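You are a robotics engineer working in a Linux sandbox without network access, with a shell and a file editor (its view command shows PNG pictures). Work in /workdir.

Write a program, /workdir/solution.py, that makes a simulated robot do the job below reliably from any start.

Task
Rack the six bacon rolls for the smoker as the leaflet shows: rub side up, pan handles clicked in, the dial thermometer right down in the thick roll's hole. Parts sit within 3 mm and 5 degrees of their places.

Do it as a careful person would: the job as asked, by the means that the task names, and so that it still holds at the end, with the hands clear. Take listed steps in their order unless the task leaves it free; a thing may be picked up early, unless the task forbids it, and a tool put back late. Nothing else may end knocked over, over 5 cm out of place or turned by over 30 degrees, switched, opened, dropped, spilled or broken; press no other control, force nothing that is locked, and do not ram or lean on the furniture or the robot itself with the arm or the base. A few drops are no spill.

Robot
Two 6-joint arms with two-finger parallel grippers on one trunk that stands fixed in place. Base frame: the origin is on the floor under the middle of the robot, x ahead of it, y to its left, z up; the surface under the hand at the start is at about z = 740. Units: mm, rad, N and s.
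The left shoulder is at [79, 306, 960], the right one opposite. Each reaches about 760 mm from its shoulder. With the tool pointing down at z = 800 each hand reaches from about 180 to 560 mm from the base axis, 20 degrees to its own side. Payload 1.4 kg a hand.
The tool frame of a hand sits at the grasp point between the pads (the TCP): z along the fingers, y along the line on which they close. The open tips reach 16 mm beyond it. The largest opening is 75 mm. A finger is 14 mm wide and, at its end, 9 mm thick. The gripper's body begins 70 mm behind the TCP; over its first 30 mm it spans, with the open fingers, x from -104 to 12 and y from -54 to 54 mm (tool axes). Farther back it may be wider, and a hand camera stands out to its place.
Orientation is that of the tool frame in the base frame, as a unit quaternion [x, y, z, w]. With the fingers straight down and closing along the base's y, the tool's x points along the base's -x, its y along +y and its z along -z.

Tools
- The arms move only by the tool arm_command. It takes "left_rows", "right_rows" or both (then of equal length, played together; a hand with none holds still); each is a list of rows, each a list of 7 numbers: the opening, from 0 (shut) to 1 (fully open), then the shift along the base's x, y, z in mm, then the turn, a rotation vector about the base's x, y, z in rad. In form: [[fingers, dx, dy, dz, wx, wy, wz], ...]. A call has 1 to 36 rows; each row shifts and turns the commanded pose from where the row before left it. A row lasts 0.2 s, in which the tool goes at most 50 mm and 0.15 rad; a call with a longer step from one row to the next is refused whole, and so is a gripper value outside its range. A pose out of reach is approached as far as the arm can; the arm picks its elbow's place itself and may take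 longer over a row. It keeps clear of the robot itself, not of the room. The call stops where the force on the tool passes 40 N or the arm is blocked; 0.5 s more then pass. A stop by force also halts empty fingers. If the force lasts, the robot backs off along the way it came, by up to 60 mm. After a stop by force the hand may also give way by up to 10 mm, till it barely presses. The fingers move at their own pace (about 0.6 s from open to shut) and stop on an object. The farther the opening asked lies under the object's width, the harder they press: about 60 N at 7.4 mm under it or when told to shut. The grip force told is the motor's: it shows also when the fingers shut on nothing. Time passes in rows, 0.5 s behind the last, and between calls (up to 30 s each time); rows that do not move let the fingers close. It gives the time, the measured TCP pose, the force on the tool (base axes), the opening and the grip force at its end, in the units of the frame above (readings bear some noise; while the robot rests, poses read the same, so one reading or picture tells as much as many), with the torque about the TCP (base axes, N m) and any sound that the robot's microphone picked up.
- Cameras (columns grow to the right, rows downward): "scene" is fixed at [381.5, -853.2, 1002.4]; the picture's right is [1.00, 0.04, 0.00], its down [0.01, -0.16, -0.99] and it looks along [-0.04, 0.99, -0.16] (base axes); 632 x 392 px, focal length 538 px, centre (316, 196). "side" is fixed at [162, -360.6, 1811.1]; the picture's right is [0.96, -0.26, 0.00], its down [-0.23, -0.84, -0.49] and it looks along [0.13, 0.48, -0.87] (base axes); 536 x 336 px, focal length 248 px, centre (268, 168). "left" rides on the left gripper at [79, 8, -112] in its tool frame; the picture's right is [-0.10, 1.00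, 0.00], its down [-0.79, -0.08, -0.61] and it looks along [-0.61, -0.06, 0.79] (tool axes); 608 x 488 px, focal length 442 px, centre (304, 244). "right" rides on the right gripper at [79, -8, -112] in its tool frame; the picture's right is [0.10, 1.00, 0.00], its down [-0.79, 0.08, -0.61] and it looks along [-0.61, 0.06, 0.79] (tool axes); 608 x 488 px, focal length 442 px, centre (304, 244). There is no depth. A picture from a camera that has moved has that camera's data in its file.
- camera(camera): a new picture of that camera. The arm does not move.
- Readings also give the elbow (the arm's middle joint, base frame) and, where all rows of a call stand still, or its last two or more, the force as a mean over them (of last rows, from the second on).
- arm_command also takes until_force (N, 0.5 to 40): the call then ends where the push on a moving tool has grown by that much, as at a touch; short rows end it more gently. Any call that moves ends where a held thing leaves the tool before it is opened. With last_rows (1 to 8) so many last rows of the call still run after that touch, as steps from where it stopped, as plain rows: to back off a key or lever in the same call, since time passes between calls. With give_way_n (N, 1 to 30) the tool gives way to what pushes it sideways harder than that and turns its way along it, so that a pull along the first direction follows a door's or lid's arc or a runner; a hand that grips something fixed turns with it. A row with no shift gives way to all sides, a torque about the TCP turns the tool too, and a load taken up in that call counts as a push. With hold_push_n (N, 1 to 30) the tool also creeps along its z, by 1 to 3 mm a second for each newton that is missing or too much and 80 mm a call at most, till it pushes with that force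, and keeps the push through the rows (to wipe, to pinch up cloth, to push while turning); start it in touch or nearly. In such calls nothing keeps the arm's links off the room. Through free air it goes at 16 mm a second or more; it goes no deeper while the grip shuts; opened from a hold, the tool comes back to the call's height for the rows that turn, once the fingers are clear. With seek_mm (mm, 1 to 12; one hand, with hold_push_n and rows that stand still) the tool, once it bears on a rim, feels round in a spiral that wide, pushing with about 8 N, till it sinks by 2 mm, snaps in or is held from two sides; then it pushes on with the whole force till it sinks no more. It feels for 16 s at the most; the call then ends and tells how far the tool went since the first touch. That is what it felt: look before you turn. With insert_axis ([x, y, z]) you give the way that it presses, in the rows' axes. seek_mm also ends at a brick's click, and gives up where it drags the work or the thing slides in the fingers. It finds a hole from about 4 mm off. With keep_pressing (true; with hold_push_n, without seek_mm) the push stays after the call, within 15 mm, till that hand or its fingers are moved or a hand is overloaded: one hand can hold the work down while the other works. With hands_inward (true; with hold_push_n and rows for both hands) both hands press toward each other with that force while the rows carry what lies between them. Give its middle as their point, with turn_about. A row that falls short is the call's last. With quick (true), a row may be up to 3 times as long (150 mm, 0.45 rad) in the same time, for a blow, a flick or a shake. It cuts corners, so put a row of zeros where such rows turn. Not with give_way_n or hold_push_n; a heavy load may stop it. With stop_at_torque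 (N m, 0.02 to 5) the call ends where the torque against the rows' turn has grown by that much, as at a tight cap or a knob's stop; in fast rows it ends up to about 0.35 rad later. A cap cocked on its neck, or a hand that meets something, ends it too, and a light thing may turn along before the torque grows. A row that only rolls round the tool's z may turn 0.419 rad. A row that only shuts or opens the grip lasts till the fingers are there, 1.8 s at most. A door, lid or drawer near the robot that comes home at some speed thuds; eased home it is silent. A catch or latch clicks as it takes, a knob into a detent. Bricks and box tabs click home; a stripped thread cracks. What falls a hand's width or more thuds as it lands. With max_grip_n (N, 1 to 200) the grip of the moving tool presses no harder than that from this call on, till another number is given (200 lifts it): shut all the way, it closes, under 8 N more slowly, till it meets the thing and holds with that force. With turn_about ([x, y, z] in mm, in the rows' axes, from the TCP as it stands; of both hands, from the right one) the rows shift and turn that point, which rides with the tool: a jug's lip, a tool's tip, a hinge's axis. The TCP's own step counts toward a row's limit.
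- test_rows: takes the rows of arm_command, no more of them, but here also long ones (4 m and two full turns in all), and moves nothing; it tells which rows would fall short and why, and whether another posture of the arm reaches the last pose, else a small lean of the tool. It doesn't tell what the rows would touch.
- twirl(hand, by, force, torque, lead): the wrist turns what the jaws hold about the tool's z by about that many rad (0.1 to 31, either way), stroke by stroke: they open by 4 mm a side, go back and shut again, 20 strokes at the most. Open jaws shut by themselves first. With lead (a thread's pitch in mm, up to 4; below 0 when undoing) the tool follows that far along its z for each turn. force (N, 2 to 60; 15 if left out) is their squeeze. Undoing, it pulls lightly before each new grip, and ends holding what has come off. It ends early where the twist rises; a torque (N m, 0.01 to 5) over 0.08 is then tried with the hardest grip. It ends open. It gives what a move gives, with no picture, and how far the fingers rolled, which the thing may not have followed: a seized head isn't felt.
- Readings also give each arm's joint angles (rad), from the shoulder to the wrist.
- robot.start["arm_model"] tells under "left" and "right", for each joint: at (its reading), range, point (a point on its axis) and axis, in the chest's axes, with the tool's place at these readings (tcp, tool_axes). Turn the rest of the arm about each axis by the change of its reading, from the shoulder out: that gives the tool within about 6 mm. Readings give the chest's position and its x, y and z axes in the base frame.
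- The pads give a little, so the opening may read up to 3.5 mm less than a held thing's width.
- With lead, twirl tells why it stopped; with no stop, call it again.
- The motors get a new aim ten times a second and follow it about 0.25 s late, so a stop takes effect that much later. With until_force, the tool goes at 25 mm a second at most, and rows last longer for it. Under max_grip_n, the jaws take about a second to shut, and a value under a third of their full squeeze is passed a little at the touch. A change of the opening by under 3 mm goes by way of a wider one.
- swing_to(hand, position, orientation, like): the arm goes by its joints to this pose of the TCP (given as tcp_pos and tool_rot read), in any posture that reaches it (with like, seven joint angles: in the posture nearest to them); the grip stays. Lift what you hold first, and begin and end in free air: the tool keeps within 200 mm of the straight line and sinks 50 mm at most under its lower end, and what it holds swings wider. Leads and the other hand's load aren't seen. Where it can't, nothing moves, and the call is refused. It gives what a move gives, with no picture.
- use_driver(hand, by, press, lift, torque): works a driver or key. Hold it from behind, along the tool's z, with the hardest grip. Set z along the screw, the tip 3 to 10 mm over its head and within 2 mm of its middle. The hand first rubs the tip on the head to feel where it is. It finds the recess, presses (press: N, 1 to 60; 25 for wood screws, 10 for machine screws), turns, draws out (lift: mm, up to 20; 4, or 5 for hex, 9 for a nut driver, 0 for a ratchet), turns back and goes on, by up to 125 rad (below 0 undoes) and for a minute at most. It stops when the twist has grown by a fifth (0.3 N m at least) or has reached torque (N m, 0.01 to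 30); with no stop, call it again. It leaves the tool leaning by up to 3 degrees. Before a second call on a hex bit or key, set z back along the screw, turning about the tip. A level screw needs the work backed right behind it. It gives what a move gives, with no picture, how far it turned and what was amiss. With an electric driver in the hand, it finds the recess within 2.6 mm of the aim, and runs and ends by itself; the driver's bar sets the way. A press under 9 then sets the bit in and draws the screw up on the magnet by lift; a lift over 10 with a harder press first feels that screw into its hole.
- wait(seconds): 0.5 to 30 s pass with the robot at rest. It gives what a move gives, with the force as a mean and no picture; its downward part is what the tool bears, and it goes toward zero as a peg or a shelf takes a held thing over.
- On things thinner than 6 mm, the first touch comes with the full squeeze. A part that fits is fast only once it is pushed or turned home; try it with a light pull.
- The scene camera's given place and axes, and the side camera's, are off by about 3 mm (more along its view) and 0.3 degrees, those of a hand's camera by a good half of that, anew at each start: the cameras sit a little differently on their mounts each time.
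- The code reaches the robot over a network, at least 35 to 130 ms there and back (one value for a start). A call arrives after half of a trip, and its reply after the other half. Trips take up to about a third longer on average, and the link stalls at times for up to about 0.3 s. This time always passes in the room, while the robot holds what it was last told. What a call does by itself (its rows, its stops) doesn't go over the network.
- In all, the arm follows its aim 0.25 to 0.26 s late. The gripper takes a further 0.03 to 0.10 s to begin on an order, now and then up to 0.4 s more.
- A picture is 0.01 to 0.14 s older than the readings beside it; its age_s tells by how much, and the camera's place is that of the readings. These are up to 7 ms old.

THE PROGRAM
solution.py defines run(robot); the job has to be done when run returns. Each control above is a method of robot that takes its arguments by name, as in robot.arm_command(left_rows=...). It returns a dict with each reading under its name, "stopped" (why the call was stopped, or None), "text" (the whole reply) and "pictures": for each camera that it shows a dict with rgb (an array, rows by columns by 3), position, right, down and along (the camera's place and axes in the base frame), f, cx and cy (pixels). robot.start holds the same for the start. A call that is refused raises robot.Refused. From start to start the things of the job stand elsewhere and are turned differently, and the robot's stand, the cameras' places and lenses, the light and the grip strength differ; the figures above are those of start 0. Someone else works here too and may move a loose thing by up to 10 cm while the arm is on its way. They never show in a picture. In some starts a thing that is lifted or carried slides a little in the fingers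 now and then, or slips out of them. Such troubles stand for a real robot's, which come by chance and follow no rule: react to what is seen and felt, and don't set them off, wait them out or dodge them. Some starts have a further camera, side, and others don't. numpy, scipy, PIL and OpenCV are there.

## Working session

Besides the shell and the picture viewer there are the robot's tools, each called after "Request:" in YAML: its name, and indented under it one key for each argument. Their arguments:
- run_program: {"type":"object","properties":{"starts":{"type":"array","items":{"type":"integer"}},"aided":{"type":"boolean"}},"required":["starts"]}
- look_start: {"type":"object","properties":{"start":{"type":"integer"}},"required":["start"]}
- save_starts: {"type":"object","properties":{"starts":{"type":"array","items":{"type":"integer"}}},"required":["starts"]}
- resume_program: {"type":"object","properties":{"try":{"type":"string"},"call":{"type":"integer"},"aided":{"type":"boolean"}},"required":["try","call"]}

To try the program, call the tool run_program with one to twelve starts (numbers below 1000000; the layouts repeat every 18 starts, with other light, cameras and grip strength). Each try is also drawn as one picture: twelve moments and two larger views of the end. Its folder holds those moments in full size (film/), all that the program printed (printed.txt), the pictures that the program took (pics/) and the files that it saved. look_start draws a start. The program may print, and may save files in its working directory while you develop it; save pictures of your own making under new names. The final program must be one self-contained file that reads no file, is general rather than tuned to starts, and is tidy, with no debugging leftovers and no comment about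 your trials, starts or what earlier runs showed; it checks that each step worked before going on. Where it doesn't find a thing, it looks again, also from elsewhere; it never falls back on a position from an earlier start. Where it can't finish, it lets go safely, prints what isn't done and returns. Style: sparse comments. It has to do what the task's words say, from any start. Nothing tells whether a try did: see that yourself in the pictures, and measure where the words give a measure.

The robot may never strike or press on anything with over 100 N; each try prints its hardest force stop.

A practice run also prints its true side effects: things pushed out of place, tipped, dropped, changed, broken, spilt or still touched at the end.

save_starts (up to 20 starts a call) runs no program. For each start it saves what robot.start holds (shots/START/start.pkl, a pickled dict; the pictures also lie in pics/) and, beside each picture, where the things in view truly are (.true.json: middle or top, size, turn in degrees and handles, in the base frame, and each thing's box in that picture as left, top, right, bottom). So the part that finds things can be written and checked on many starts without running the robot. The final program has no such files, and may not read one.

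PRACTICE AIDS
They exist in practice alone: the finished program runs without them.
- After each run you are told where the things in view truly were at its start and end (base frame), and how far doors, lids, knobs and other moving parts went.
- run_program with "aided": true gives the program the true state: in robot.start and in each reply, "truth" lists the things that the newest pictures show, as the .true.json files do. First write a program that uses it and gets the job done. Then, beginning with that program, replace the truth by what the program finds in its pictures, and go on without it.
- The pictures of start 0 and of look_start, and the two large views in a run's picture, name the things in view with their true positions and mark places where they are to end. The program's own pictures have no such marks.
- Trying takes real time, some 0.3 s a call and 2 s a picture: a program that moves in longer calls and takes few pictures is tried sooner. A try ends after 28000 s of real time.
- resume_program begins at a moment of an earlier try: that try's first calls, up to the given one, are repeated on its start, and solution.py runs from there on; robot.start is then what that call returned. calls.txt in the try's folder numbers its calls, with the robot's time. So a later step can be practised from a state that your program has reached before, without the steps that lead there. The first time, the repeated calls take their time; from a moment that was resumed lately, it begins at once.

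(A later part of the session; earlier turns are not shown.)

```bash
cd /workdir && sed -n 170,234p src/b_shapes.py; sed -n 1,50p src/c_vision.py; cat src/d_world.py
```

```text
                   DOWN @ shift(z=-6))
    rests = [(shift(z=TABLE + 14), (8, 8, 1, .05, .02, .2))]
    return Shape("handle", 2, np.vstack(edges), boxes, marks, rests, two_way=True,
                 blur=(.25, .008, .005), good=.58, grasps=grasps, widths=18.5, depth=21.5, plugs=True,
                 dislike=4 * ramp(abs(grasps[:, 0, 2]), .05, .4))


def thermometer_shape():
    under = (0, 0, -1)
    edges = [circle((0, 0, -.7), 23.3, 32, rim=True, outline=1), circle((0, 0, 0), 21.5, 32),
             circle((0, 0, -11), 23.3, 32, face=under, rim=True, outline=1),
             line((0, 0, -19), (0, 0, -76), 16, radius=2)]
    boxes = [(0, 0, -6, 23.5, 10, 6, 2), (0, 0, -6, 10, 23.5, 6, 2), (0, 0, -6, 19, 19, 6, 2),
             (0, 0, -46, 2, 2, 35, 2)]
    marks = [("white", 1, circle((0, 0, 0), 15, 12)[:, :3]),
             ("white", -1, circle((0, 0, 0), 29, 12)[:, :3])]
    grasps = chain(shift(z=-6), rz(degrees(0, 345, 15)), ry(degrees(-130, 130, 10)),
                   DOWN @ shift(z=-8))
    return Shape("thermometer", 1, np.vstack(edges), boxes, marks,
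                 [(shift(z=TABLE + 99), (6, 6, 1, .03, .03, .01))], period=0, blur=(.2, .008, .004),
                 grasps=grasps, widths=47, dislike=8 * ramp(grasps[:, 2, 0], -.4, .1), squeeze=30,
                 depth=32.5, plugs=True)


# The slim roll on a capsule-shaped grid, from its open end on and from its top round:
# distance from the capsule's spine, orange and red. Each character is a level from "0" up.
ROLL_TABLE = """
@@ROLL@@
"""


def roll_shape(name, count, scale, edges):
    rows = np.array([[[ord(c) - ord("0") for c in part] for part in row.split()]
                     for row in ROLL_TABLE.replace("~", "\\").strip().splitlines()])
    n, _, m = rows.shape
    arc = ((np.arange(n) + .5) / n - .5) * (60 + 20 * np.pi)
    spine = np.clip(arc, -30, 30)
    way = chain(rx(-np.arange(m) * 2 * np.pi / m), ry((arc - spine) / 20))[:, :3, 2]
    points = way.reshape(m, n, 3).swapaxes(0, 1) * (10 + .3 * rows[:, 0, :, None])
    points[..., 0] += spine[:, None]
    points *= scale
    normals = unit(np.cross(np.gradient(points, axis=0),
                            np.roll(points, -1, 1) - np.roll(points, 1, 1)))
    skin = np.dstack([points, normals, 1.6 * rows[:, 1], .7 * rows[:, 2] - 12]).reshape(-1, 8)
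    half = np.multiply((51, 21.3, 18), scale)
    marks = [("meat", 1, grid(np.linspace(-42, 40, 7), (-11, 0, 11), [6]) * scale),
             ("meat", -.5, border(half[0] + 12, half[1] + 10, 0, 5))]
    grasps = chain(rx(degrees(-180, 172.5, 7.5)), HEADINGS, PITCHES, DOWN @ shift(z=-9))
    widths = 2 * np.hypot(half[1] * grasps[:, 1, 1], half[2] * grasps[:, 2, 1])
    rests = [(shift(z=TABLE + 9 + half[2]), (6, 6, 7, .25, .12, .15))]
    variants = chain(HEADINGS, rx(np.radians([0, 40, -40, 80, -80, 130, -130, 180])))
    return Shape(name, count, edges, [(0, 0, 0, *half, .6 * half[2])], marks, rests,
                 variants=variants[np.argsort(-variants[:, 2, 2], kind="stable")],
                 blur=(.3, .01, .008), good=.62, skin=skin, grasps=grasps, widths=widths,
                 dislike=(grasps[:, 2, 1] / .4) ** 2, squeeze=22)


HOLE_TOP = 21
PAN, RACK_BOARD, MEAT_BOARD = pan_shape(), rack_board_shape(), meat_board_shape()
BOARDS = RACK_BOARD, MEAT_BOARD
RACK, HANDLE, THERMOMETER = rack_shape(), handle_shape(), thermometer_shape()
SLIM = roll_shape("slim roll", 5, (1.007, 1.007, 1.007), np.zeros((0, 17)))
THICK = roll_shape("thick roll", 1, (1.063, 1.281, 1.281),
                   circle((0, 0, HOLE_TOP), 3.6, 12, step=DARK_INSIDE))
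ROLLS = SLIM, THICK


# ---------------------------------------------------------------- matching shapes to a picture

def sample(image, uv):
    uv = np.ascontiguousarray(uv, np.float32)
    flat = uv.reshape(len(uv), -1, 2)
    out = cv2.remap(image, flat, None, cv2.INTER_LINEAR, borderMode=cv2.BORDER_REPLICATE)
    return out.reshape(uv.shape[:-1] + image.shape[2:])


class Lens:
    """A hand camera's projection and the part of its picture that the gripper hides."""

    def __init__(self, data, hand, opening):
        self.hand, self.opening, self.f = hand, opening, data["f"]
        self.centre = np.array([data["cx"], data["cy"]]) - .5
        blind, layers = np.zeros(data["rgb"].shape[:2], np.uint8), []
        for part in (grid((-104, 12), (-62, 62), (-67, -100)), finger(opening, 1, 3),
                     finger(opening, -1, 3)):
            uv = self.project(apply(inv(CAMERA[hand]), part))
            cv2.fillConvexPoly(blind, cv2.convexHull(uv.astype(np.int32)), 1)
            wide = cv2.dilate(blind, np.ones((13, 13)))
            wide[[0, -1]] = wide[:, [0, -1]] = 1
            layers.append(cv2.distanceTransform(1 - wide, cv2.DIST_L2, 3))
        self.room = np.dstack([layers[2], layers[0]])

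    def project(self, X):
        return X[..., :2] / np.maximum(X[..., 2:], 1) * self.f + self.centre

    def room_at(self, uv, X):
        """Pixels to the nearest blind part; the fingers do not hide what is before them."""
        x, y, z = np.moveaxis(apply(CAMERA[self.hand], X), -1, 0)
        before = (z < 25) & ((x > 11) | (x > -12) & (abs(y) < self.opening / 2 + 3))
        return np.where(before, *np.moveaxis(sample(self.room, uv), -1, 0)[::-1])

    def shows(self, X, margin=3):
        return (self.room_at(self.project(X), X) > margin) & (X[..., 2] > 30)

    def flow(self, M, points):
        """How the points' pixels move with a small twist of the thing."""
        X = apply(M, points)
        d = (M[:2, :3] - (X[:, :2] / X[:, 2:])[..., None] * M[2, :3]) * self.f / X[:, 2:, None]
        return np.concatenate([d, np.cross(points[:, None], d)], 2)


class Picture(Lens):
    def __init__(self, data, hand, opening):
        super().__init__(data, hand, opening)
        rgb = data["rgb"].astype(np.float32)


# ---------------------------------------------------------------- what is known

# An arm's errors: joint offsets, joint sag, base shift, a part that changes with posture, and
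# the camera's seat.
ARM_ERROR = np.hstack([[.05] * 6, 1e-4, [.015] * 4, 1e-4, [20] * 3, [.6] * 3, [.0025] * 3,
                       [1.8] * 3, [.004] * 3])
POSTURE_ERROR = np.arange(15, 21)
ARM_STATE = {"left": np.arange(27), "right": 27 + np.arange(27)}
SLIP = spread(2, .4, 2, .01, .06, .01)          # in the tool frame
CLOSING = spread(.6, 1.5, .6, .04, .015, .04)
SMOKER = np.array([(200, 900, 700, 400, 230, 260, 0)])


@dataclass(eq=False)
class Thing:
    shape: Shape
    pose: np.ndarray            # in the base frame, or in the camera of the hand that holds it
    state: np.ndarray           # where its pose, and the bias of its matches, are in the filter
    bias_state: np.ndarray
    bias: np.ndarray = 0
    eye: np.ndarray = 0         # from where it was last seen, in its own frame
    holder: str = None
    width: float = 0            # of the fingers round it
    lost: bool = False


def turned(M):
    """Carries a covariance from a frame's parent axes into the frame's own."""
    return adjoint(pose(M[:3, :3].T))


class World:
    """A Kalman filter over both arms' errors and all things' poses."""

    def __init__(self):
        self.error = {hand: np.zeros(27) for hand in SIDE}
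        self.P = spread(ARM_ERROR, ARM_ERROR)
        self.joints, self.things, self.slopes = {}, [], {}
        self.fences = [(TRUNK, np.eye(4)), (SMOKER, np.eye(4))]
        self.sore = {hand: [] for hand in SIDE}     # tool poses at which something went wrong

    def all(self, *shapes):
        return [t for t in self.things if t.shape in shapes]

    def held(self, hand):
        return next((t for t in self.things if t.holder == hand), None)

    def fade(self, i, keep, sigma):
        self.P[i] *= keep
        self.P[:, i] *= keep
        self.P[i, i] += (1 - keep ** 2) * sigma ** 2

    def correct(self, step):
        for hand in SIDE:
            self.error[hand] += step[ARM_STATE[hand]]
        for thing in self.things:
            thing.pose = thing.pose @ twist(step[thing.state])
            thing.bias = thing.bias + step[thing.bias_state]

    def measure(self, model):
        """Takes in a measurement; model() gives its miss, slopes and covariance."""
        total = np.zeros(len(self.P))
        for _ in range(2):
            miss, J, R = model()
            K = np.linalg.solve(J @ self.P @ J.T + R, J @ self.P).T
            step = K @ (miss + J @ total) - total
            total += step
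            self.correct(step)
        self.P -= K @ J @ self.P
        self.P = (self.P + self.P.T) / 2

    def surprise(self, miss, J, R):
        return miss @ np.linalg.solve(J @ self.P @ J.T + R, miss)

    # the arms

    def moved(self, hand, q):
        if hand in self.joints:
            far, angle = gap(forward(hand, self.joints[hand]), forward(hand, q))
            keep = np.exp(-(far + 200 * angle) / 150)
            self.error[hand][POSTURE_ERROR] *= keep
            self.fade(ARM_STATE[hand][POSTURE_ERROR], keep, ARM_ERROR[POSTURE_ERROR])
        self.joints[hand] = q
        self.slopes.pop(hand, None)

    @staticmethod
    def levers(hand, q):
        heights = forward(hand, np.vstack([q, q + 1e-4 * np.eye(6)]))[:, 2, 3]
        return (heights[1:] - heights[0]) * 1e4 / 300

    def tool(self, hand, q=None, e=None):
        q = self.joints[hand] if q is None else q
        e = self.error[hand] if e is None else e
        true = q + e[..., :6] + e[..., 6:12] * self.levers(hand, q if q.ndim == 1 else q[0])
        return pose(p=e[..., 12:15]) @ forward(hand, true) @ twist(e[..., 15:21])

    def camera(self, hand, e=None):
        e = self.error[hand] if e is None else e
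        return self.tool(hand, e=e) @ twist(e[..., 21:]) @ CAMERA[hand]

    def camera_slopes(self, hand):
        if hand not in self.slopes:
            nudged = self.camera(hand, self.error[hand] + 1e-5 * np.eye(27))
            self.slopes[hand] = untwist(inv(self.camera(hand)) @ nudged).T * 1e5
        return self.slopes[hand]

    def sure_of(self, hand):
        """Whether pictures have told where this hand's camera points."""
        J, i = self.camera_slopes(hand)[3:], ARM_STATE[hand]
        return np.trace(J @ self.P[np.ix_(i, i)] @ J.T) < .07 ** 2

    def joints_for(self, hand, tool):
        """The readings at which the tool truly has this pose."""
        e = self.error[hand]
        true = backward(hand, pose(p=-e[12:15]) @ tool @ inv(twist(e[15:21])))
        q = true - e[:6]
        if q.ndim == 1:
            q = q - e[6:12] * self.levers(hand, np.maximum(q, JOINT_LOW))
        q[..., 2] = np.minimum(q[..., 2], true[..., 2] + .12)
        return q

    # the things

    def where(self, thing):
        return self.camera(thing.holder) @ thing.pose if thing.holder else thing.pose

    def in_tool(self, thing):
        return inv(self.tool(thing.holder)) @ self.where(thing)

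    def in_camera(self, thing, hand):
        """The thing's pose in a camera, and how that changes with the filter's state."""
        M = inv(self.camera(hand)) @ self.where(thing)
        J = np.zeros((6, len(self.P)))
        J[:, thing.state] = np.eye(6)
        J[:, ARM_STATE[hand]] -= adjoint(inv(M)) @ self.camera_slopes(hand)
        if thing.holder:
            J[:, ARM_STATE[thing.holder]] += (adjoint(inv(thing.pose))
                                              @ self.camera_slopes(thing.holder))
        return M, J

    def add(self, shape):
        self.things.append(Thing(shape, np.eye(4), *(len(self.P) + np.arange(12).reshape(2, 6))))
        self.P = np.pad(self.P, (0, 12))
        return self.things[-1]

    def reset(self, thing, M, covariance):
        self.fade(thing.state, 0, 0)
        self.fade(thing.bias_state, 0, 1)
        thing.pose, thing.bias, thing.lost = M, np.zeros(6), False
        self.loosen(thing, covariance)

    def reframe(self, thing, M):
        """Puts a thing's frame at M in its present frame."""
        F = np.eye(len(self.P))
        F[np.ix_(thing.state, thing.state)] = adjoint(inv(M))
        thing.pose, self.P = thing.pose @ M, F @ self.P @ F.T

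    def loosen(self, thing, covariance):
        self.P[np.ix_(thing.state, thing.state)] += covariance

    def slack(self, thing, size):
        """Covariance for having slipped in the fingers, or having been pushed."""
        if thing.holder:
            A = adjoint(inv(self.in_tool(thing)))
            return A @ SLIP @ A.T * size ** 2
        if thing.shape.grasps is None:
            return spread(2, 2, .01, 1e-4, 1e-4, .015) * size ** 2
        return spread(2, 2, 1, .04, .02, .03) * size ** 2

    def hand_over(self, thing, hand):
        """From now on the thing rides with this hand, or with None stays where it is."""
        arm, F = hand or thing.holder, np.eye(len(self.P))
        M = inv(self.camera(arm)) @ self.where(thing)
        F[np.ix_(thing.state, ARM_STATE[arm])] = ((-1 if hand else 1) * adjoint(inv(M))
                                                  @ self.camera_slopes(arm))
        self.P = F @ self.P @ F.T
        thing.pose, thing.holder = M if hand else self.where(thing), hand

    def compare(self, thing, hand, found):
        """A match's miss, slopes and noise. Most of its error lasts while the view does."""
        M, J = self.in_camera(thing, hand)
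        size = np.repeat([1, 50], 3)
        values, axes = np.linalg.eigh(found.covariance * np.outer(size, size))
        J[:, thing.bias_state] = L = axes * np.sqrt(2 * values) @ axes.T / size[:, None]
        return untwist(inv(M) @ found.pose) - L @ thing.bias, J, found.covariance / 2

    def update(self, thing, hand, found):
        self.measure(lambda: self.compare(thing, hand, found))

    def new_view(self, thing, M):
        eye = inv(M)[:3, 3]
        keep = np.exp(-2 * norm(eye - thing.eye) / norm(eye))
        thing.eye, thing.bias = eye, keep * thing.bias
        self.fade(thing.bias_state, keep, 1)

    def rests(self, thing, anchor, height):
        """Takes in that a thing rests at this height in the anchor's frame, if that can be so."""
        def model():
            hand = thing.holder or "left"
            (A, JA), (B, JB) = self.in_camera(anchor, hand), self.in_camera(thing, hand)
            M = inv(A) @ B
            J = M[2, :3] @ (JB - adjoint(inv(M)) @ JA)[:3]
            return np.array([height - M[2, 3]]), J[None], spread(.4)

        if self.surprise(*model()) < 12:
            self.measure(model)

    # pictures

    def blockers(self, hand, *skip):
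        frames, halves = [np.zeros((0, 4, 4))], [np.zeros((0, 3))]
        for thing in self.things:
            if thing.shape.solid and not thing.lost and thing not in skip:
                frames.append(inv(self.where(thing) @ pose(p=thing.shape.boxes[:, :3])))
                halves.append(thing.shape.boxes[:, 3:6])
        return np.vstack(frames) @ self.camera(hand), np.vstack(halves)

    def track(self, picture):
        """Matches the known things. Gives for each one in sight whether it was there."""
        hand, seen, gone = picture.hand, {}, []
        for thing in self.things:
            M, J = self.in_camera(thing, hand)
            if thing.lost or not picture.shows(apply(M, thing.shape.hull)).any():
                continue
            self.loosen(thing, self.slack(thing, .03))
            self.new_view(thing, M)
            S, blockers = J @ self.P @ J.T + spread([.4] * 3, [.004] * 3), self.blockers(hand, thing)
            for size in (0, 1, 3):
                slack = self.slack(thing, size)
                least = .3 if size else thing.shape.glimpse
                found = match(picture, thing.shape, M, S + slack, blockers, least)
                if found is None:
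                    break
                before = self.P.copy()
                self.loosen(thing, slack)
                seen[thing] = bool(found.quality > thing.shape.good
                                   and self.surprise(*self.compare(thing, hand, found)) < 20)
                if seen[thing]:
                    self.update(thing, hand, found)
                    break
                self.P = before
                if found.share < .5:
                    del seen[thing]
                elif size == 3 and found.quality < .6 * thing.shape.good and not thing.holder:
                    gone.append(thing)
        for thing in gone:
            thing.lost = thing.shape not in BOARDS and any(seen.values())
        return seen

    def discover(self, picture, shapes, seen):
        """Searches a picture for things of these shapes, besides those seen in it."""
        hand, shape, sure = picture.hand, shapes[0], self.sure_of(picture.hand)

        def known():
            return [t for t in self.all(*shapes) if seen.get(t, sure and not t.lost)]

        def missing():
            return sum(s.count for s in shapes) - len(known())

        for k, (rest, _) in enumerate(shape.rests):
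            if not missing():
                return
            hits = scan(picture, self.camera(hand), shape, rest,
                        [self.where(t)[:3, 3] for t in known()], missing() + 3)
            hits = [hit for hit in self.hints(shape) + hits
                    if self.clearance(apply(shift(z=30) @ hit, shape.hull)[None], *self.things) > -20]
            for hit in hits[:missing() + 1 + len(self.hints(shape))]:
                best = missing() and self.examine(picture, shapes, k, hit @ inv(rest))
                if best and not any(seen.get(t) and self.overlap(t, best[1])
                                    for t in self.all(*shapes)):
                    thing = self.adopt(hand, seen, *best)
                    if thing:
                        seen[thing] = True

    def hints(self, shape):
        """Where a board would be if the things that stand upright were in its blocks."""
        if shape is RACK_BOARD:
            spots = [chain(t.pose, QUARTERS[1::2], pose(p=-HANDLE_BLOCKS)) for t in self.all(HANDLE)]
        elif shape is MEAT_BOARD:
            spots = [chain(pose(p=t.pose[:3, 3]), QUARTERS, shift(*-BLOCK))
                     for t in self.all(THERMOMETER)]
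        else:
            return []
        return [shift(*M[:2, 3], TABLE) @ rz(np.arctan2(M[1, 0], M[0, 0]))
                for group in spots[:1] for M in group]

    def overlap(self, thing, M):
        return norm(self.where(thing)[:3, 3] - M[:3, 3]) < 30

    def examine(self, picture, shapes, k, spot):
        """The best match among the shapes and their variants at a spot on the table."""
        hand, best = picture.hand, None
        arm = self.P[np.ix_(ARM_STATE[hand], ARM_STATE[hand])]
        near = [t for t in self.all(*shapes) if self.overlap(t, spot @ shapes[0].rests[k][0])]
        blockers = self.blockers(hand, *near)
        for n, variant in enumerate(shapes[0].variants):
            for shape in shapes:
                rest, sigma = shape.rests[k]
                M = spot @ rest @ variant
                A = turned(rest @ variant)
                guess = inv(self.camera(hand)) @ M
                J = adjoint(inv(guess)) @ self.camera_slopes(hand)
                S = J @ arm @ J.T
                # The search has already told where in the picture it is.
                across = np.c_[guess[:2, :3], np.zeros((2, 3))] @ S
                S -= across.T @ np.linalg.solve(across[:, :3] @ guess[:2, :3].T + np.eye(2), across)
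                least = .42 if shape.grasps is None else .6
                found = match(picture, shape, guess, S + A @ spread(sigma) @ A.T, blockers,
                              least - .1)
                if (found and found.share > least and found.quality > shape.good + .07
                        and (best is None or found.quality > best[3].quality)):
                    free = spread(np.add(sigma, (40, 40, 0, 0, 0, .4)))
                    best = shape, M, A @ free @ A.T, found
            if n % 2 and best and best[3].quality > best[0].good + .18:
                break
        return best

    def adopt(self, hand, seen, shape, M, covariance, found):
        others = sorted((t for t in self.all(shape) if not seen.get(t) and not t.holder),
                        key=lambda t: norm(t.pose[:3, 3] - M[:3, 3]))
        for thing, twin in itertools.product(others, HEADINGS[:1 + shape.two_way]):
            A = adjoint(twin)
            alike = Match(found.pose @ twin, A @ found.covariance @ A.T, found.quality, found.share)
            if not thing.lost and self.surprise(*self.compare(thing, hand, alike)) < 40:
                self.update(thing, hand, alike)
                return thing
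        thing = next((t for t in others if t.lost or self.overlap(t, M)), None)
        if thing is None and len(self.all(shape)) < shape.count:
            thing = self.add(shape)
        if thing:
            self.reset(thing, M, covariance)
            self.update(thing, hand, found)
        return thing

    # room

    def clearance(self, points, *skip):
        """For each set of points, how far it keeps from everything (up to 30 mm)."""
        least = np.minimum(points[..., 2].min(-1) - TABLE, 30)
        bodies = [(t.shape.boxes, t.pose) for t in self.things
                  if not (t.holder or t.lost or t in skip)]
        which = np.repeat(np.arange(len(points)), points.shape[1])
        points = points.reshape(-1, 3)
        for boxes, M in bodies + self.fences:
            local = apply(inv(M), points)
            near = np.all((local > (boxes[:, :3] - boxes[:, 3:6]).min(0) - 30)
                          & (local < (boxes[:, :3] + boxes[:, 3:6]).max(0) + 30), 1)
            np.minimum.at(least, which[near], box_distance(local[near], boxes))
        return least
```

```bash
cd /workdir && cat src/e_plan.py src/f_hands.py
```

```text
# ---------------------------------------------------------------- planning

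STEP_COST = 12


@dataclass(eq=False)
class Place:
    anchor: Thing
    offset: np.ndarray
    final: bool = False
    cost: float = 0

    def pose(self, height=0):
        return self.anchor.pose @ shift(z=height) @ self.offset

    def feet(self, shape):
        heights = shape.hull @ self.offset[2, :3]
        return shape.hull[heights < heights.min() + 3]


def free_places(world, thing, board, stances=np.eye(4), drop=0):
    """Places at the roomiest spots on a board."""
    shape = thing.shape
    points = shape.hull if shape.skin is None else shape.skin[::7, :3]
    spots = grid(np.arange(-105, 106, 15), np.arange(-60, 61, 15), [12])
    reach = np.ptp(shape.hull, axis=0).max() / 2
    rings = np.vstack([circle((0, 0, 30), r, 16)[:, :3] for r in np.arange(10, reach + 30, 15)])
    around = apply(board.pose, (spots[:, None] + rings).reshape(-1, 1, 3))
    room = world.clearance(around, thing).reshape(len(spots), -1).mean(1) - norm(spots) / 300
    offsets = []
    for _ in range(3):
        spot = spots[room.argmax()]
        room[norm(spots - spot) < 70] = -np.inf
        for M in chain(rz(degrees(0, 315, 45)), stances):
            offsets.append(shift(*spot[:2], 10 + drop - (points @ M[2, :3]).min()) @ M)
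    clear = world.clearance(apply(board.pose @ shift(z=12) @ offsets, points), thing)
    return [Place(board, M) for M, c in zip(offsets, clear) if c > 8]


def lift(shape):
    return 80 if shape is THERMOMETER else shape.depth + 18


def open_for(width, room):
    return np.minimum(width + room, FULL_OPENING)


def grasp_costs(world, thing, hand, at, grasps, widths, room, leeway):
    """How awkward each grasp is, with the thing at each pose; inf where it cannot be done."""
    tools = (at[:, None] @ grasps).reshape(-1, 4, 4)
    openings = np.tile(open_for(widths, room), len(at))
    costs = np.full(len(tools), np.inf)
    i = np.flatnonzero((tools[:, 2, 2] < .1 * leeway - .3)
                       & (abs(tools[:, 2, 1]) < .72 + .1 * leeway))
    free = np.ones(len(i))
    for height in (lift(thing.shape), 0):
        q = world.joints_for(hand, shift(z=height) @ tools[i])
        free = np.minimum(free, joint_room(q))
        ok = free > -.05 * leeway
        i, free, q = i[ok], free[ok], q[ok]
    shut = hand_points(hand, 0)
    slide = hand_points(hand, 1) - shut
    for part in np.array_split(np.arange(len(i)), 1 + len(i) // 2000):
        k = i[part]
        clear = world.clearance(apply(tools[k], shut + slide * openings[k, None, None]), thing)
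        costs[k] = np.where((clear > .5 - 3.5 * leeway) & allowed(hand, q[part]), 0, np.inf) + (
            (np.arccos(-tools[k, 2, 2].clip(-1, 1)) / .5) ** 2 + (tools[k, 2, 1] / .2) ** 2
            + 5 * ramp(-free[part], -.25, 0) ** 2 + 4 * ramp(-clear, -8, 0) ** 2
            + 3 * np.maximum(-clear, 0))
    for sore in world.sore[hand]:
        far = norm(tools[i, :3, 3] - sore[:3, 3])
        turned_by = norm((tools[i] - sore)[:, :3, :3].reshape(-1, 9))
        costs[i] += 6 * np.exp(-(far / 30) ** 2 - (turned_by / .45) ** 2)
    return costs.reshape(len(at), len(grasps))


class Plan:
    """The cheapest way to bring a thing to a goal, setting it down at stops if need be."""

    def __init__(self, world, thing, goals, stops=(), leeway=0):
        self.world, self.thing, self.places, self.leeway = world, thing, [*goals, *stops], leeway
        self.at = np.reshape([p.pose() for p in self.places], (-1, 4, 4))
        self.to_go = np.array([p.cost for p in goals] + [np.inf] * len(stops))
        if stops:
            costs = self.costs(self.at, 10)
            for _ in range(3):
                onward = (costs + self.to_go[:, None]).min(0)
                self.to_go = np.minimum(self.to_go, STEP_COST + (costs + onward).min(1))

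    def costs(self, at, room, which=slice(None)):
        """For each pose, the costs of the left hand's grasps and then of the right hand's."""
        shape = self.thing.shape
        return np.hstack([shape.dislike[which] / 2
                          + grasp_costs(self.world, self.thing, hand, at, shape.grasps[which],
                                        shape.widths[which], room, self.leeway) for hand in SIDE])

    def pick(self):
        """Cost, hand, grasp and width for taking the thing where it lies."""
        shape = self.thing.shape
        here = self.costs(self.thing.pose[None], 14).reshape(2, -1)
        which, useful = np.flatnonzero(here.min(0) < np.inf), self.to_go < np.inf
        if not len(which):
            return np.inf, None
        onward = self.costs(self.at[useful], 10, which) + self.to_go[useful, None]
        costs = here[:, which].ravel() + onward.min(0, initial=np.inf)
        hand, k = divmod(costs.argmin(), len(which))
        return costs.min(), list(SIDE)[hand], shape.grasps[which[k]], shape.widths[which[k]]

    def put(self):
        """Cost and place for setting the thing down as it sits in the hand."""
        grasp = inv(self.world.in_tool(self.thing))[None]
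        costs = grasp_costs(self.world, self.thing, self.thing.holder, self.at, grasp,
                            np.array([self.thing.width + 2]), 8, self.leeway + 1)[:, 0] + self.to_go
        return min(zip(costs, self.places), key=lambda pair: pair[0], default=(np.inf, None))


def joint_path(start, end, rise):
    """From one posture to another, with the wrist raised on the way."""
    t = np.linspace(0, 1, 61)[:, None]
    edge = .22 * (rise > 0)
    along = ramp(t, edge / 2, 1 - edge / 2)
    q = start + (end - start) * along
    reach = 20 + 264 * np.sin(q[:, 1:2]) + 252 * np.sin(q[:, 1:2] + q[:, 2:3] - .24)
    bump = np.sin(np.pi / 2 * ramp(np.minimum(t, 1 - t), 0, .22))
    q = q + bump * rise / np.maximum(reach, 200) * np.array([0, -1, 0, 1, 0, 0])
    return np.clip(q, np.minimum(JOINT_LOW, np.minimum(start, end)), JOINT_HIGH)


def vantages(hand, target, distances):
    """Tool poses from which the hand's camera sees the target clear of the fingers."""
    tools = chain(rz(degrees(-180, 160, 20)), ry(-degrees(0, 40, 10)), DOWN)
    cameras = tools @ CAMERA[hand]
    ray = cameras[:, :3, :3] @ unit(np.array([0, -.24, 1]))
    return np.vstack([pose(p=target - d * ray - cameras[:, :3, 3]) @ tools for d in distances])


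# ---------------------------------------------------------------- moving and looking

class Mishap(Exception):
    """A step went wrong and is to be tried anew."""


PARKED = {hand: shift(260, 430 * s, 1000) @ rz(.6 * s) @ DOWN for hand, s in SIDE.items()}


def camera_pose(data):
    u, _, v = np.linalg.svd(np.c_[data["right"], data["down"], data["along"]])
    return pose(u @ v, data["position"])


class Hands:
    def __init__(self, robot):
        self.robot, self.world = robot, World()
        self.fingers = {hand: 1.0 for hand in SIDE}
        self.parked, self.sounds, self.last_goal = set(), [], None
        self.take(robot.start)
        # Where each tool would read if its joints did not stick.
        self.aim = {hand: self.reading(hand) for hand in SIDE}
        self.mount = {hand: inv(self.reading(hand)) @ camera_pose(robot.start["pictures"][hand])
                      for hand in SIDE}

    def take(self, reply):
        self.reply = reply
        self.sounds += re.findall("snap|pop", str(reply.get("heard")))
        for hand in SIDE:
            self.world.moved(hand, backward(hand, self.reading(hand)))

    def reading(self, hand):
        return pose(Rotation.from_quat(self.reply[hand + "_tool_rot"]).as_matrix(),
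                    self.reply[hand + "_tcp_pos"])

    def width(self, hand):
        return self.reply[hand + "_gripper_width"]

    def command(self, hand, steps, **options):
        """Plays rows of shifts and turns. Gives why they stopped, if they did."""
        self.parked.discard(hand)
        for first in range(0, len(steps), 36):
            rows = [[self.fingers[hand], *map(float, step)] for step in steps[first:first + 36]]
            try:
                self.take(self.robot.arm_command(**{hand + "_rows": rows}, **options))
            except self.robot.Refused as refusal:
                self.aim[hand] = self.reading(hand)
                raise Mishap(str(refusal)) from None
            stopped, thing = self.reply["stopped"], self.world.held(hand)
            if stopped:
                self.aim[hand] = self.reading(hand)
            if thing and self.width(hand) < thing.width / 2:
                self.world.hand_over(thing, None)
                self.aim[hand], thing.lost = self.reading(hand), True
                raise Mishap(f"the {thing.shape.name} slipped out")
            if stopped:
                return stopped
        return None

    def follow(self, hand, path, pace, touching=False, **options):
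        """Goes through poses as the arm reads them, gently at both ends."""
        path = np.concatenate([self.aim[hand][None], path])
        far, angle = gap(path[:-1], path[1:])
        length = np.r_[0, np.cumsum(np.maximum(far / pace, angle / min(.11, pace / 250)) + 1e-6)]
        count = int(length[-1] + 1 + (length[-1] > 2))
        weights = np.minimum(1, np.minimum(np.arange(count), np.arange(count)[::-1]) / 2 + .5)
        marks = np.r_[0, np.cumsum(weights)] / weights.sum() * length[-1]
        i = np.searchsorted(length, marks).clip(1, len(path) - 1)
        part = (marks - length[i - 1]) / (length[i] - length[i - 1])
        poses = path[i - 1] @ twist(untwist(inv(path[i - 1]) @ path[i]) * part[:, None])
        turns = poses[1:, :3, :3] @ poses[:-1, :3, :3].swapaxes(1, 2)
        steps = np.c_[np.diff(poses[:, :3, 3], axis=0), Rotation.from_matrix(turns).as_rotvec()]
        self.aim[hand] = path[-1]
        stopped = self.command(hand, np.vstack([steps, np.zeros(6)]), **options)
        if not touching:
            short = untwist(inv(self.reading(hand)) @ self.aim[hand])
            self.aim[hand] = self.reading(hand) @ twist(short * min(.5, 1 / (norm(short) + .01)))
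        return stopped

    def move(self, hand, tool, pace=12, **options):
        """Goes straight to a true pose of the tool."""
        q = self.world.joints_for(hand, tool)
        if joint_room(q) < -.06:
            raise Mishap("out of reach")
        return self.follow(hand, forward(hand, q)[None], pace, **options)

    def settle(self, hand, tool, tolerance, points=np.zeros((1, 3))):
        """Repeats a move till these points of the tool are there; their height matters less."""
        misses = []
        for _ in range(7):
            now = self.world.tool(hand)
            miss = (apply(now, points) - apply(tool, points)) * (1, 1, min(tolerance / 2, 1))
            misses.append(norm(miss).max())
            if misses[-1] < tolerance and gap(now, tool)[1] < .02:
                return
            if len(misses) > 3 and min(misses[-3:]) > tolerance + 3:
                raise Mishap("the hand does not get there")
            if self.move(hand, tool, 8):
                raise Mishap("the hand met something")

    def set_fingers(self, hand, opening, **options):
        self.fingers[hand] = float(np.clip(opening / FULL_OPENING, 0, 1))
        self.command(hand, np.zeros((1, 6)), **options)

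    def body(self, hand):
        """Points on the gripper and on what it holds, in the tool frame."""
        points, thing = hand_points(hand, self.width(hand)), self.world.held(hand)
        if thing:
            points = np.vstack([points, apply(self.world.in_tool(thing), thing.shape.hull)])
        return points

    def travel(self, hand, tool):
        """Goes over everything in the way to a true pose, with the other arm out of the way."""
        world = self.world
        for other in SIDE.keys() - self.parked - {hand}:
            self.park(other)
        self.swing(hand, world.joints_for(hand, tool))

    def swing(self, hand, end):
        world, body, best = self.world, self.body(hand), None
        for rise in (0, 30, 60, 100, 150, 200):
            q = joint_path(world.joints[hand], end, rise)
            tools = world.tool(hand, q)
            clear = world.clearance(apply(tools, body))
            gone = norm(tools[:, None, :3, 3] - tools[[0, -1], :3, 3])
            spare = (clear - np.minimum((clear[[0, -1]] - 1 + gone / 6).min(1), 24)).min()
            if best is None or spare > best[0]:
                best = spare, q
            if spare >= 0:
                break
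        if self.follow(hand, forward(hand, best[1][1:]), 26 if world.held(hand) else 38):
            raise Mishap("the arm met something")

    def park(self, hand):
        self.swing(hand, backward(hand, PARKED[hand]))
        self.parked.add(hand)

    def see(self, hand, *wanted):
        """Takes a picture, follows up the known things, and searches it for the wanted shapes."""
        data = self.robot.camera(camera=hand)["pictures"][hand]
        self.world.moved(hand, backward(hand, camera_pose(data) @ inv(self.mount[hand])))
        picture = Picture(data, hand, self.width(hand))
        seen = self.world.track(picture) if self.world.sure_of(hand) else {}
        for shapes in wanted:
            self.world.discover(picture, shapes, seen)
        return seen

    def look(self, hands, target, points, weights, distances, before):
        """Goes where a camera sees the most of the weighted points, from a new side if it can."""
        world, best = self.world, None
        for hand in hands:
            lens = Lens(self.robot.start["pictures"][hand], hand, self.width(hand))
            tools = vantages(hand, target, distances)
            q = world.joints_for(hand, tools)
            ok = (joint_room(q) > .05) & allowed(hand, q)
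            if ok.any():
                body = apply(tools[ok], self.body(hand))
                ok[ok] = (world.clearance(body) > 29) & (body[..., 2].min(1) > TABLE + 125)
            if not ok.any():
                continue
            tools, q = tools[ok], q[ok]
            X = apply(inv(tools @ CAMERA[hand]), points)
            steep = ((tools @ CAMERA[hand])[:, 2:3, 3] - points[:, 2]) / norm(X)
            shown = lens.shows(X, 12) * ramp(-X[..., 2], -750, -400) * ramp(steep, .35, .8)
            score = shown @ weights / weights.sum() * (1 - .04 * norm(q - world.joints[hand]))
            score *= (300 / norm(X).mean(1)) ** .3
            for old in before:
                far, angle = gap(old, tools)
                score *= 1 - .8 * np.exp(-(far / 150) ** 2 - (angle / .7) ** 2)
            k = score.argmax()
            if best is None or score[k] > best[0]:
                best = score[k], hand, tools[k], shown[k]
        if best is None:
            return None, np.zeros(len(points))
        _, hand, tool, shown = best
        self.travel(hand, tool)
        before.append(tool)
        return hand, shown

    def look_at(self, thing, before, *wanted, hands=None):
        M = self.world.where(thing)
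        points = apply(M, thing.shape.hull)
        size = np.ptp(thing.shape.hull, axis=0).max()
        for hand in hands or sorted(SIDE, key=lambda h: (h in self.parked, -SIDE[h] * M[1, 3])):
            if self.look([hand], points.mean(0), points, np.ones(len(points)),
                         np.array([160, 210, 260]) + .6 * size, before)[0]:
                return self.see(hand, *wanted).get(thing)
        return None

    def search(self, near, *wanted):
        """Looks over the table from a spot outward till all things of these shapes are known."""
        def missing():
            return [s for shapes in wanted for s in shapes
                    if sum(not t.lost for t in self.world.all(s)) < s.count]

        cells = grid(np.arange(180, 720, 30), np.arange(-660, 680, 30), [TABLE + 25])
        weights = 1 / (1 + (norm(cells[:, :2] - near[:2]) / 170) ** 4)
        before = []
        for _ in range(16):
            if not missing():
                return
            crowd = np.exp(-(norm(cells[:, None] - cells) / 110) ** 2) @ weights
            target = cells[crowd.argmax()]
            hands = [h for h in SIDE if SIDE[h] * target[1] > -150 and self.world.sure_of(h)]
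            hand, shown = self.look(hands or list(SIDE), target, cells, weights, (330, 420), before)
            weights *= 1 - .8 * np.maximum(shown, .3 * (norm(cells - target) < 80))
            if hand:
                self.see(hand, *[shapes for shapes in wanted if set(shapes) & set(missing())])
        if needed := [s.name for s in missing() if s not in BOARDS]:
            raise Stuck("not found: " + ", ".join(needed))
```

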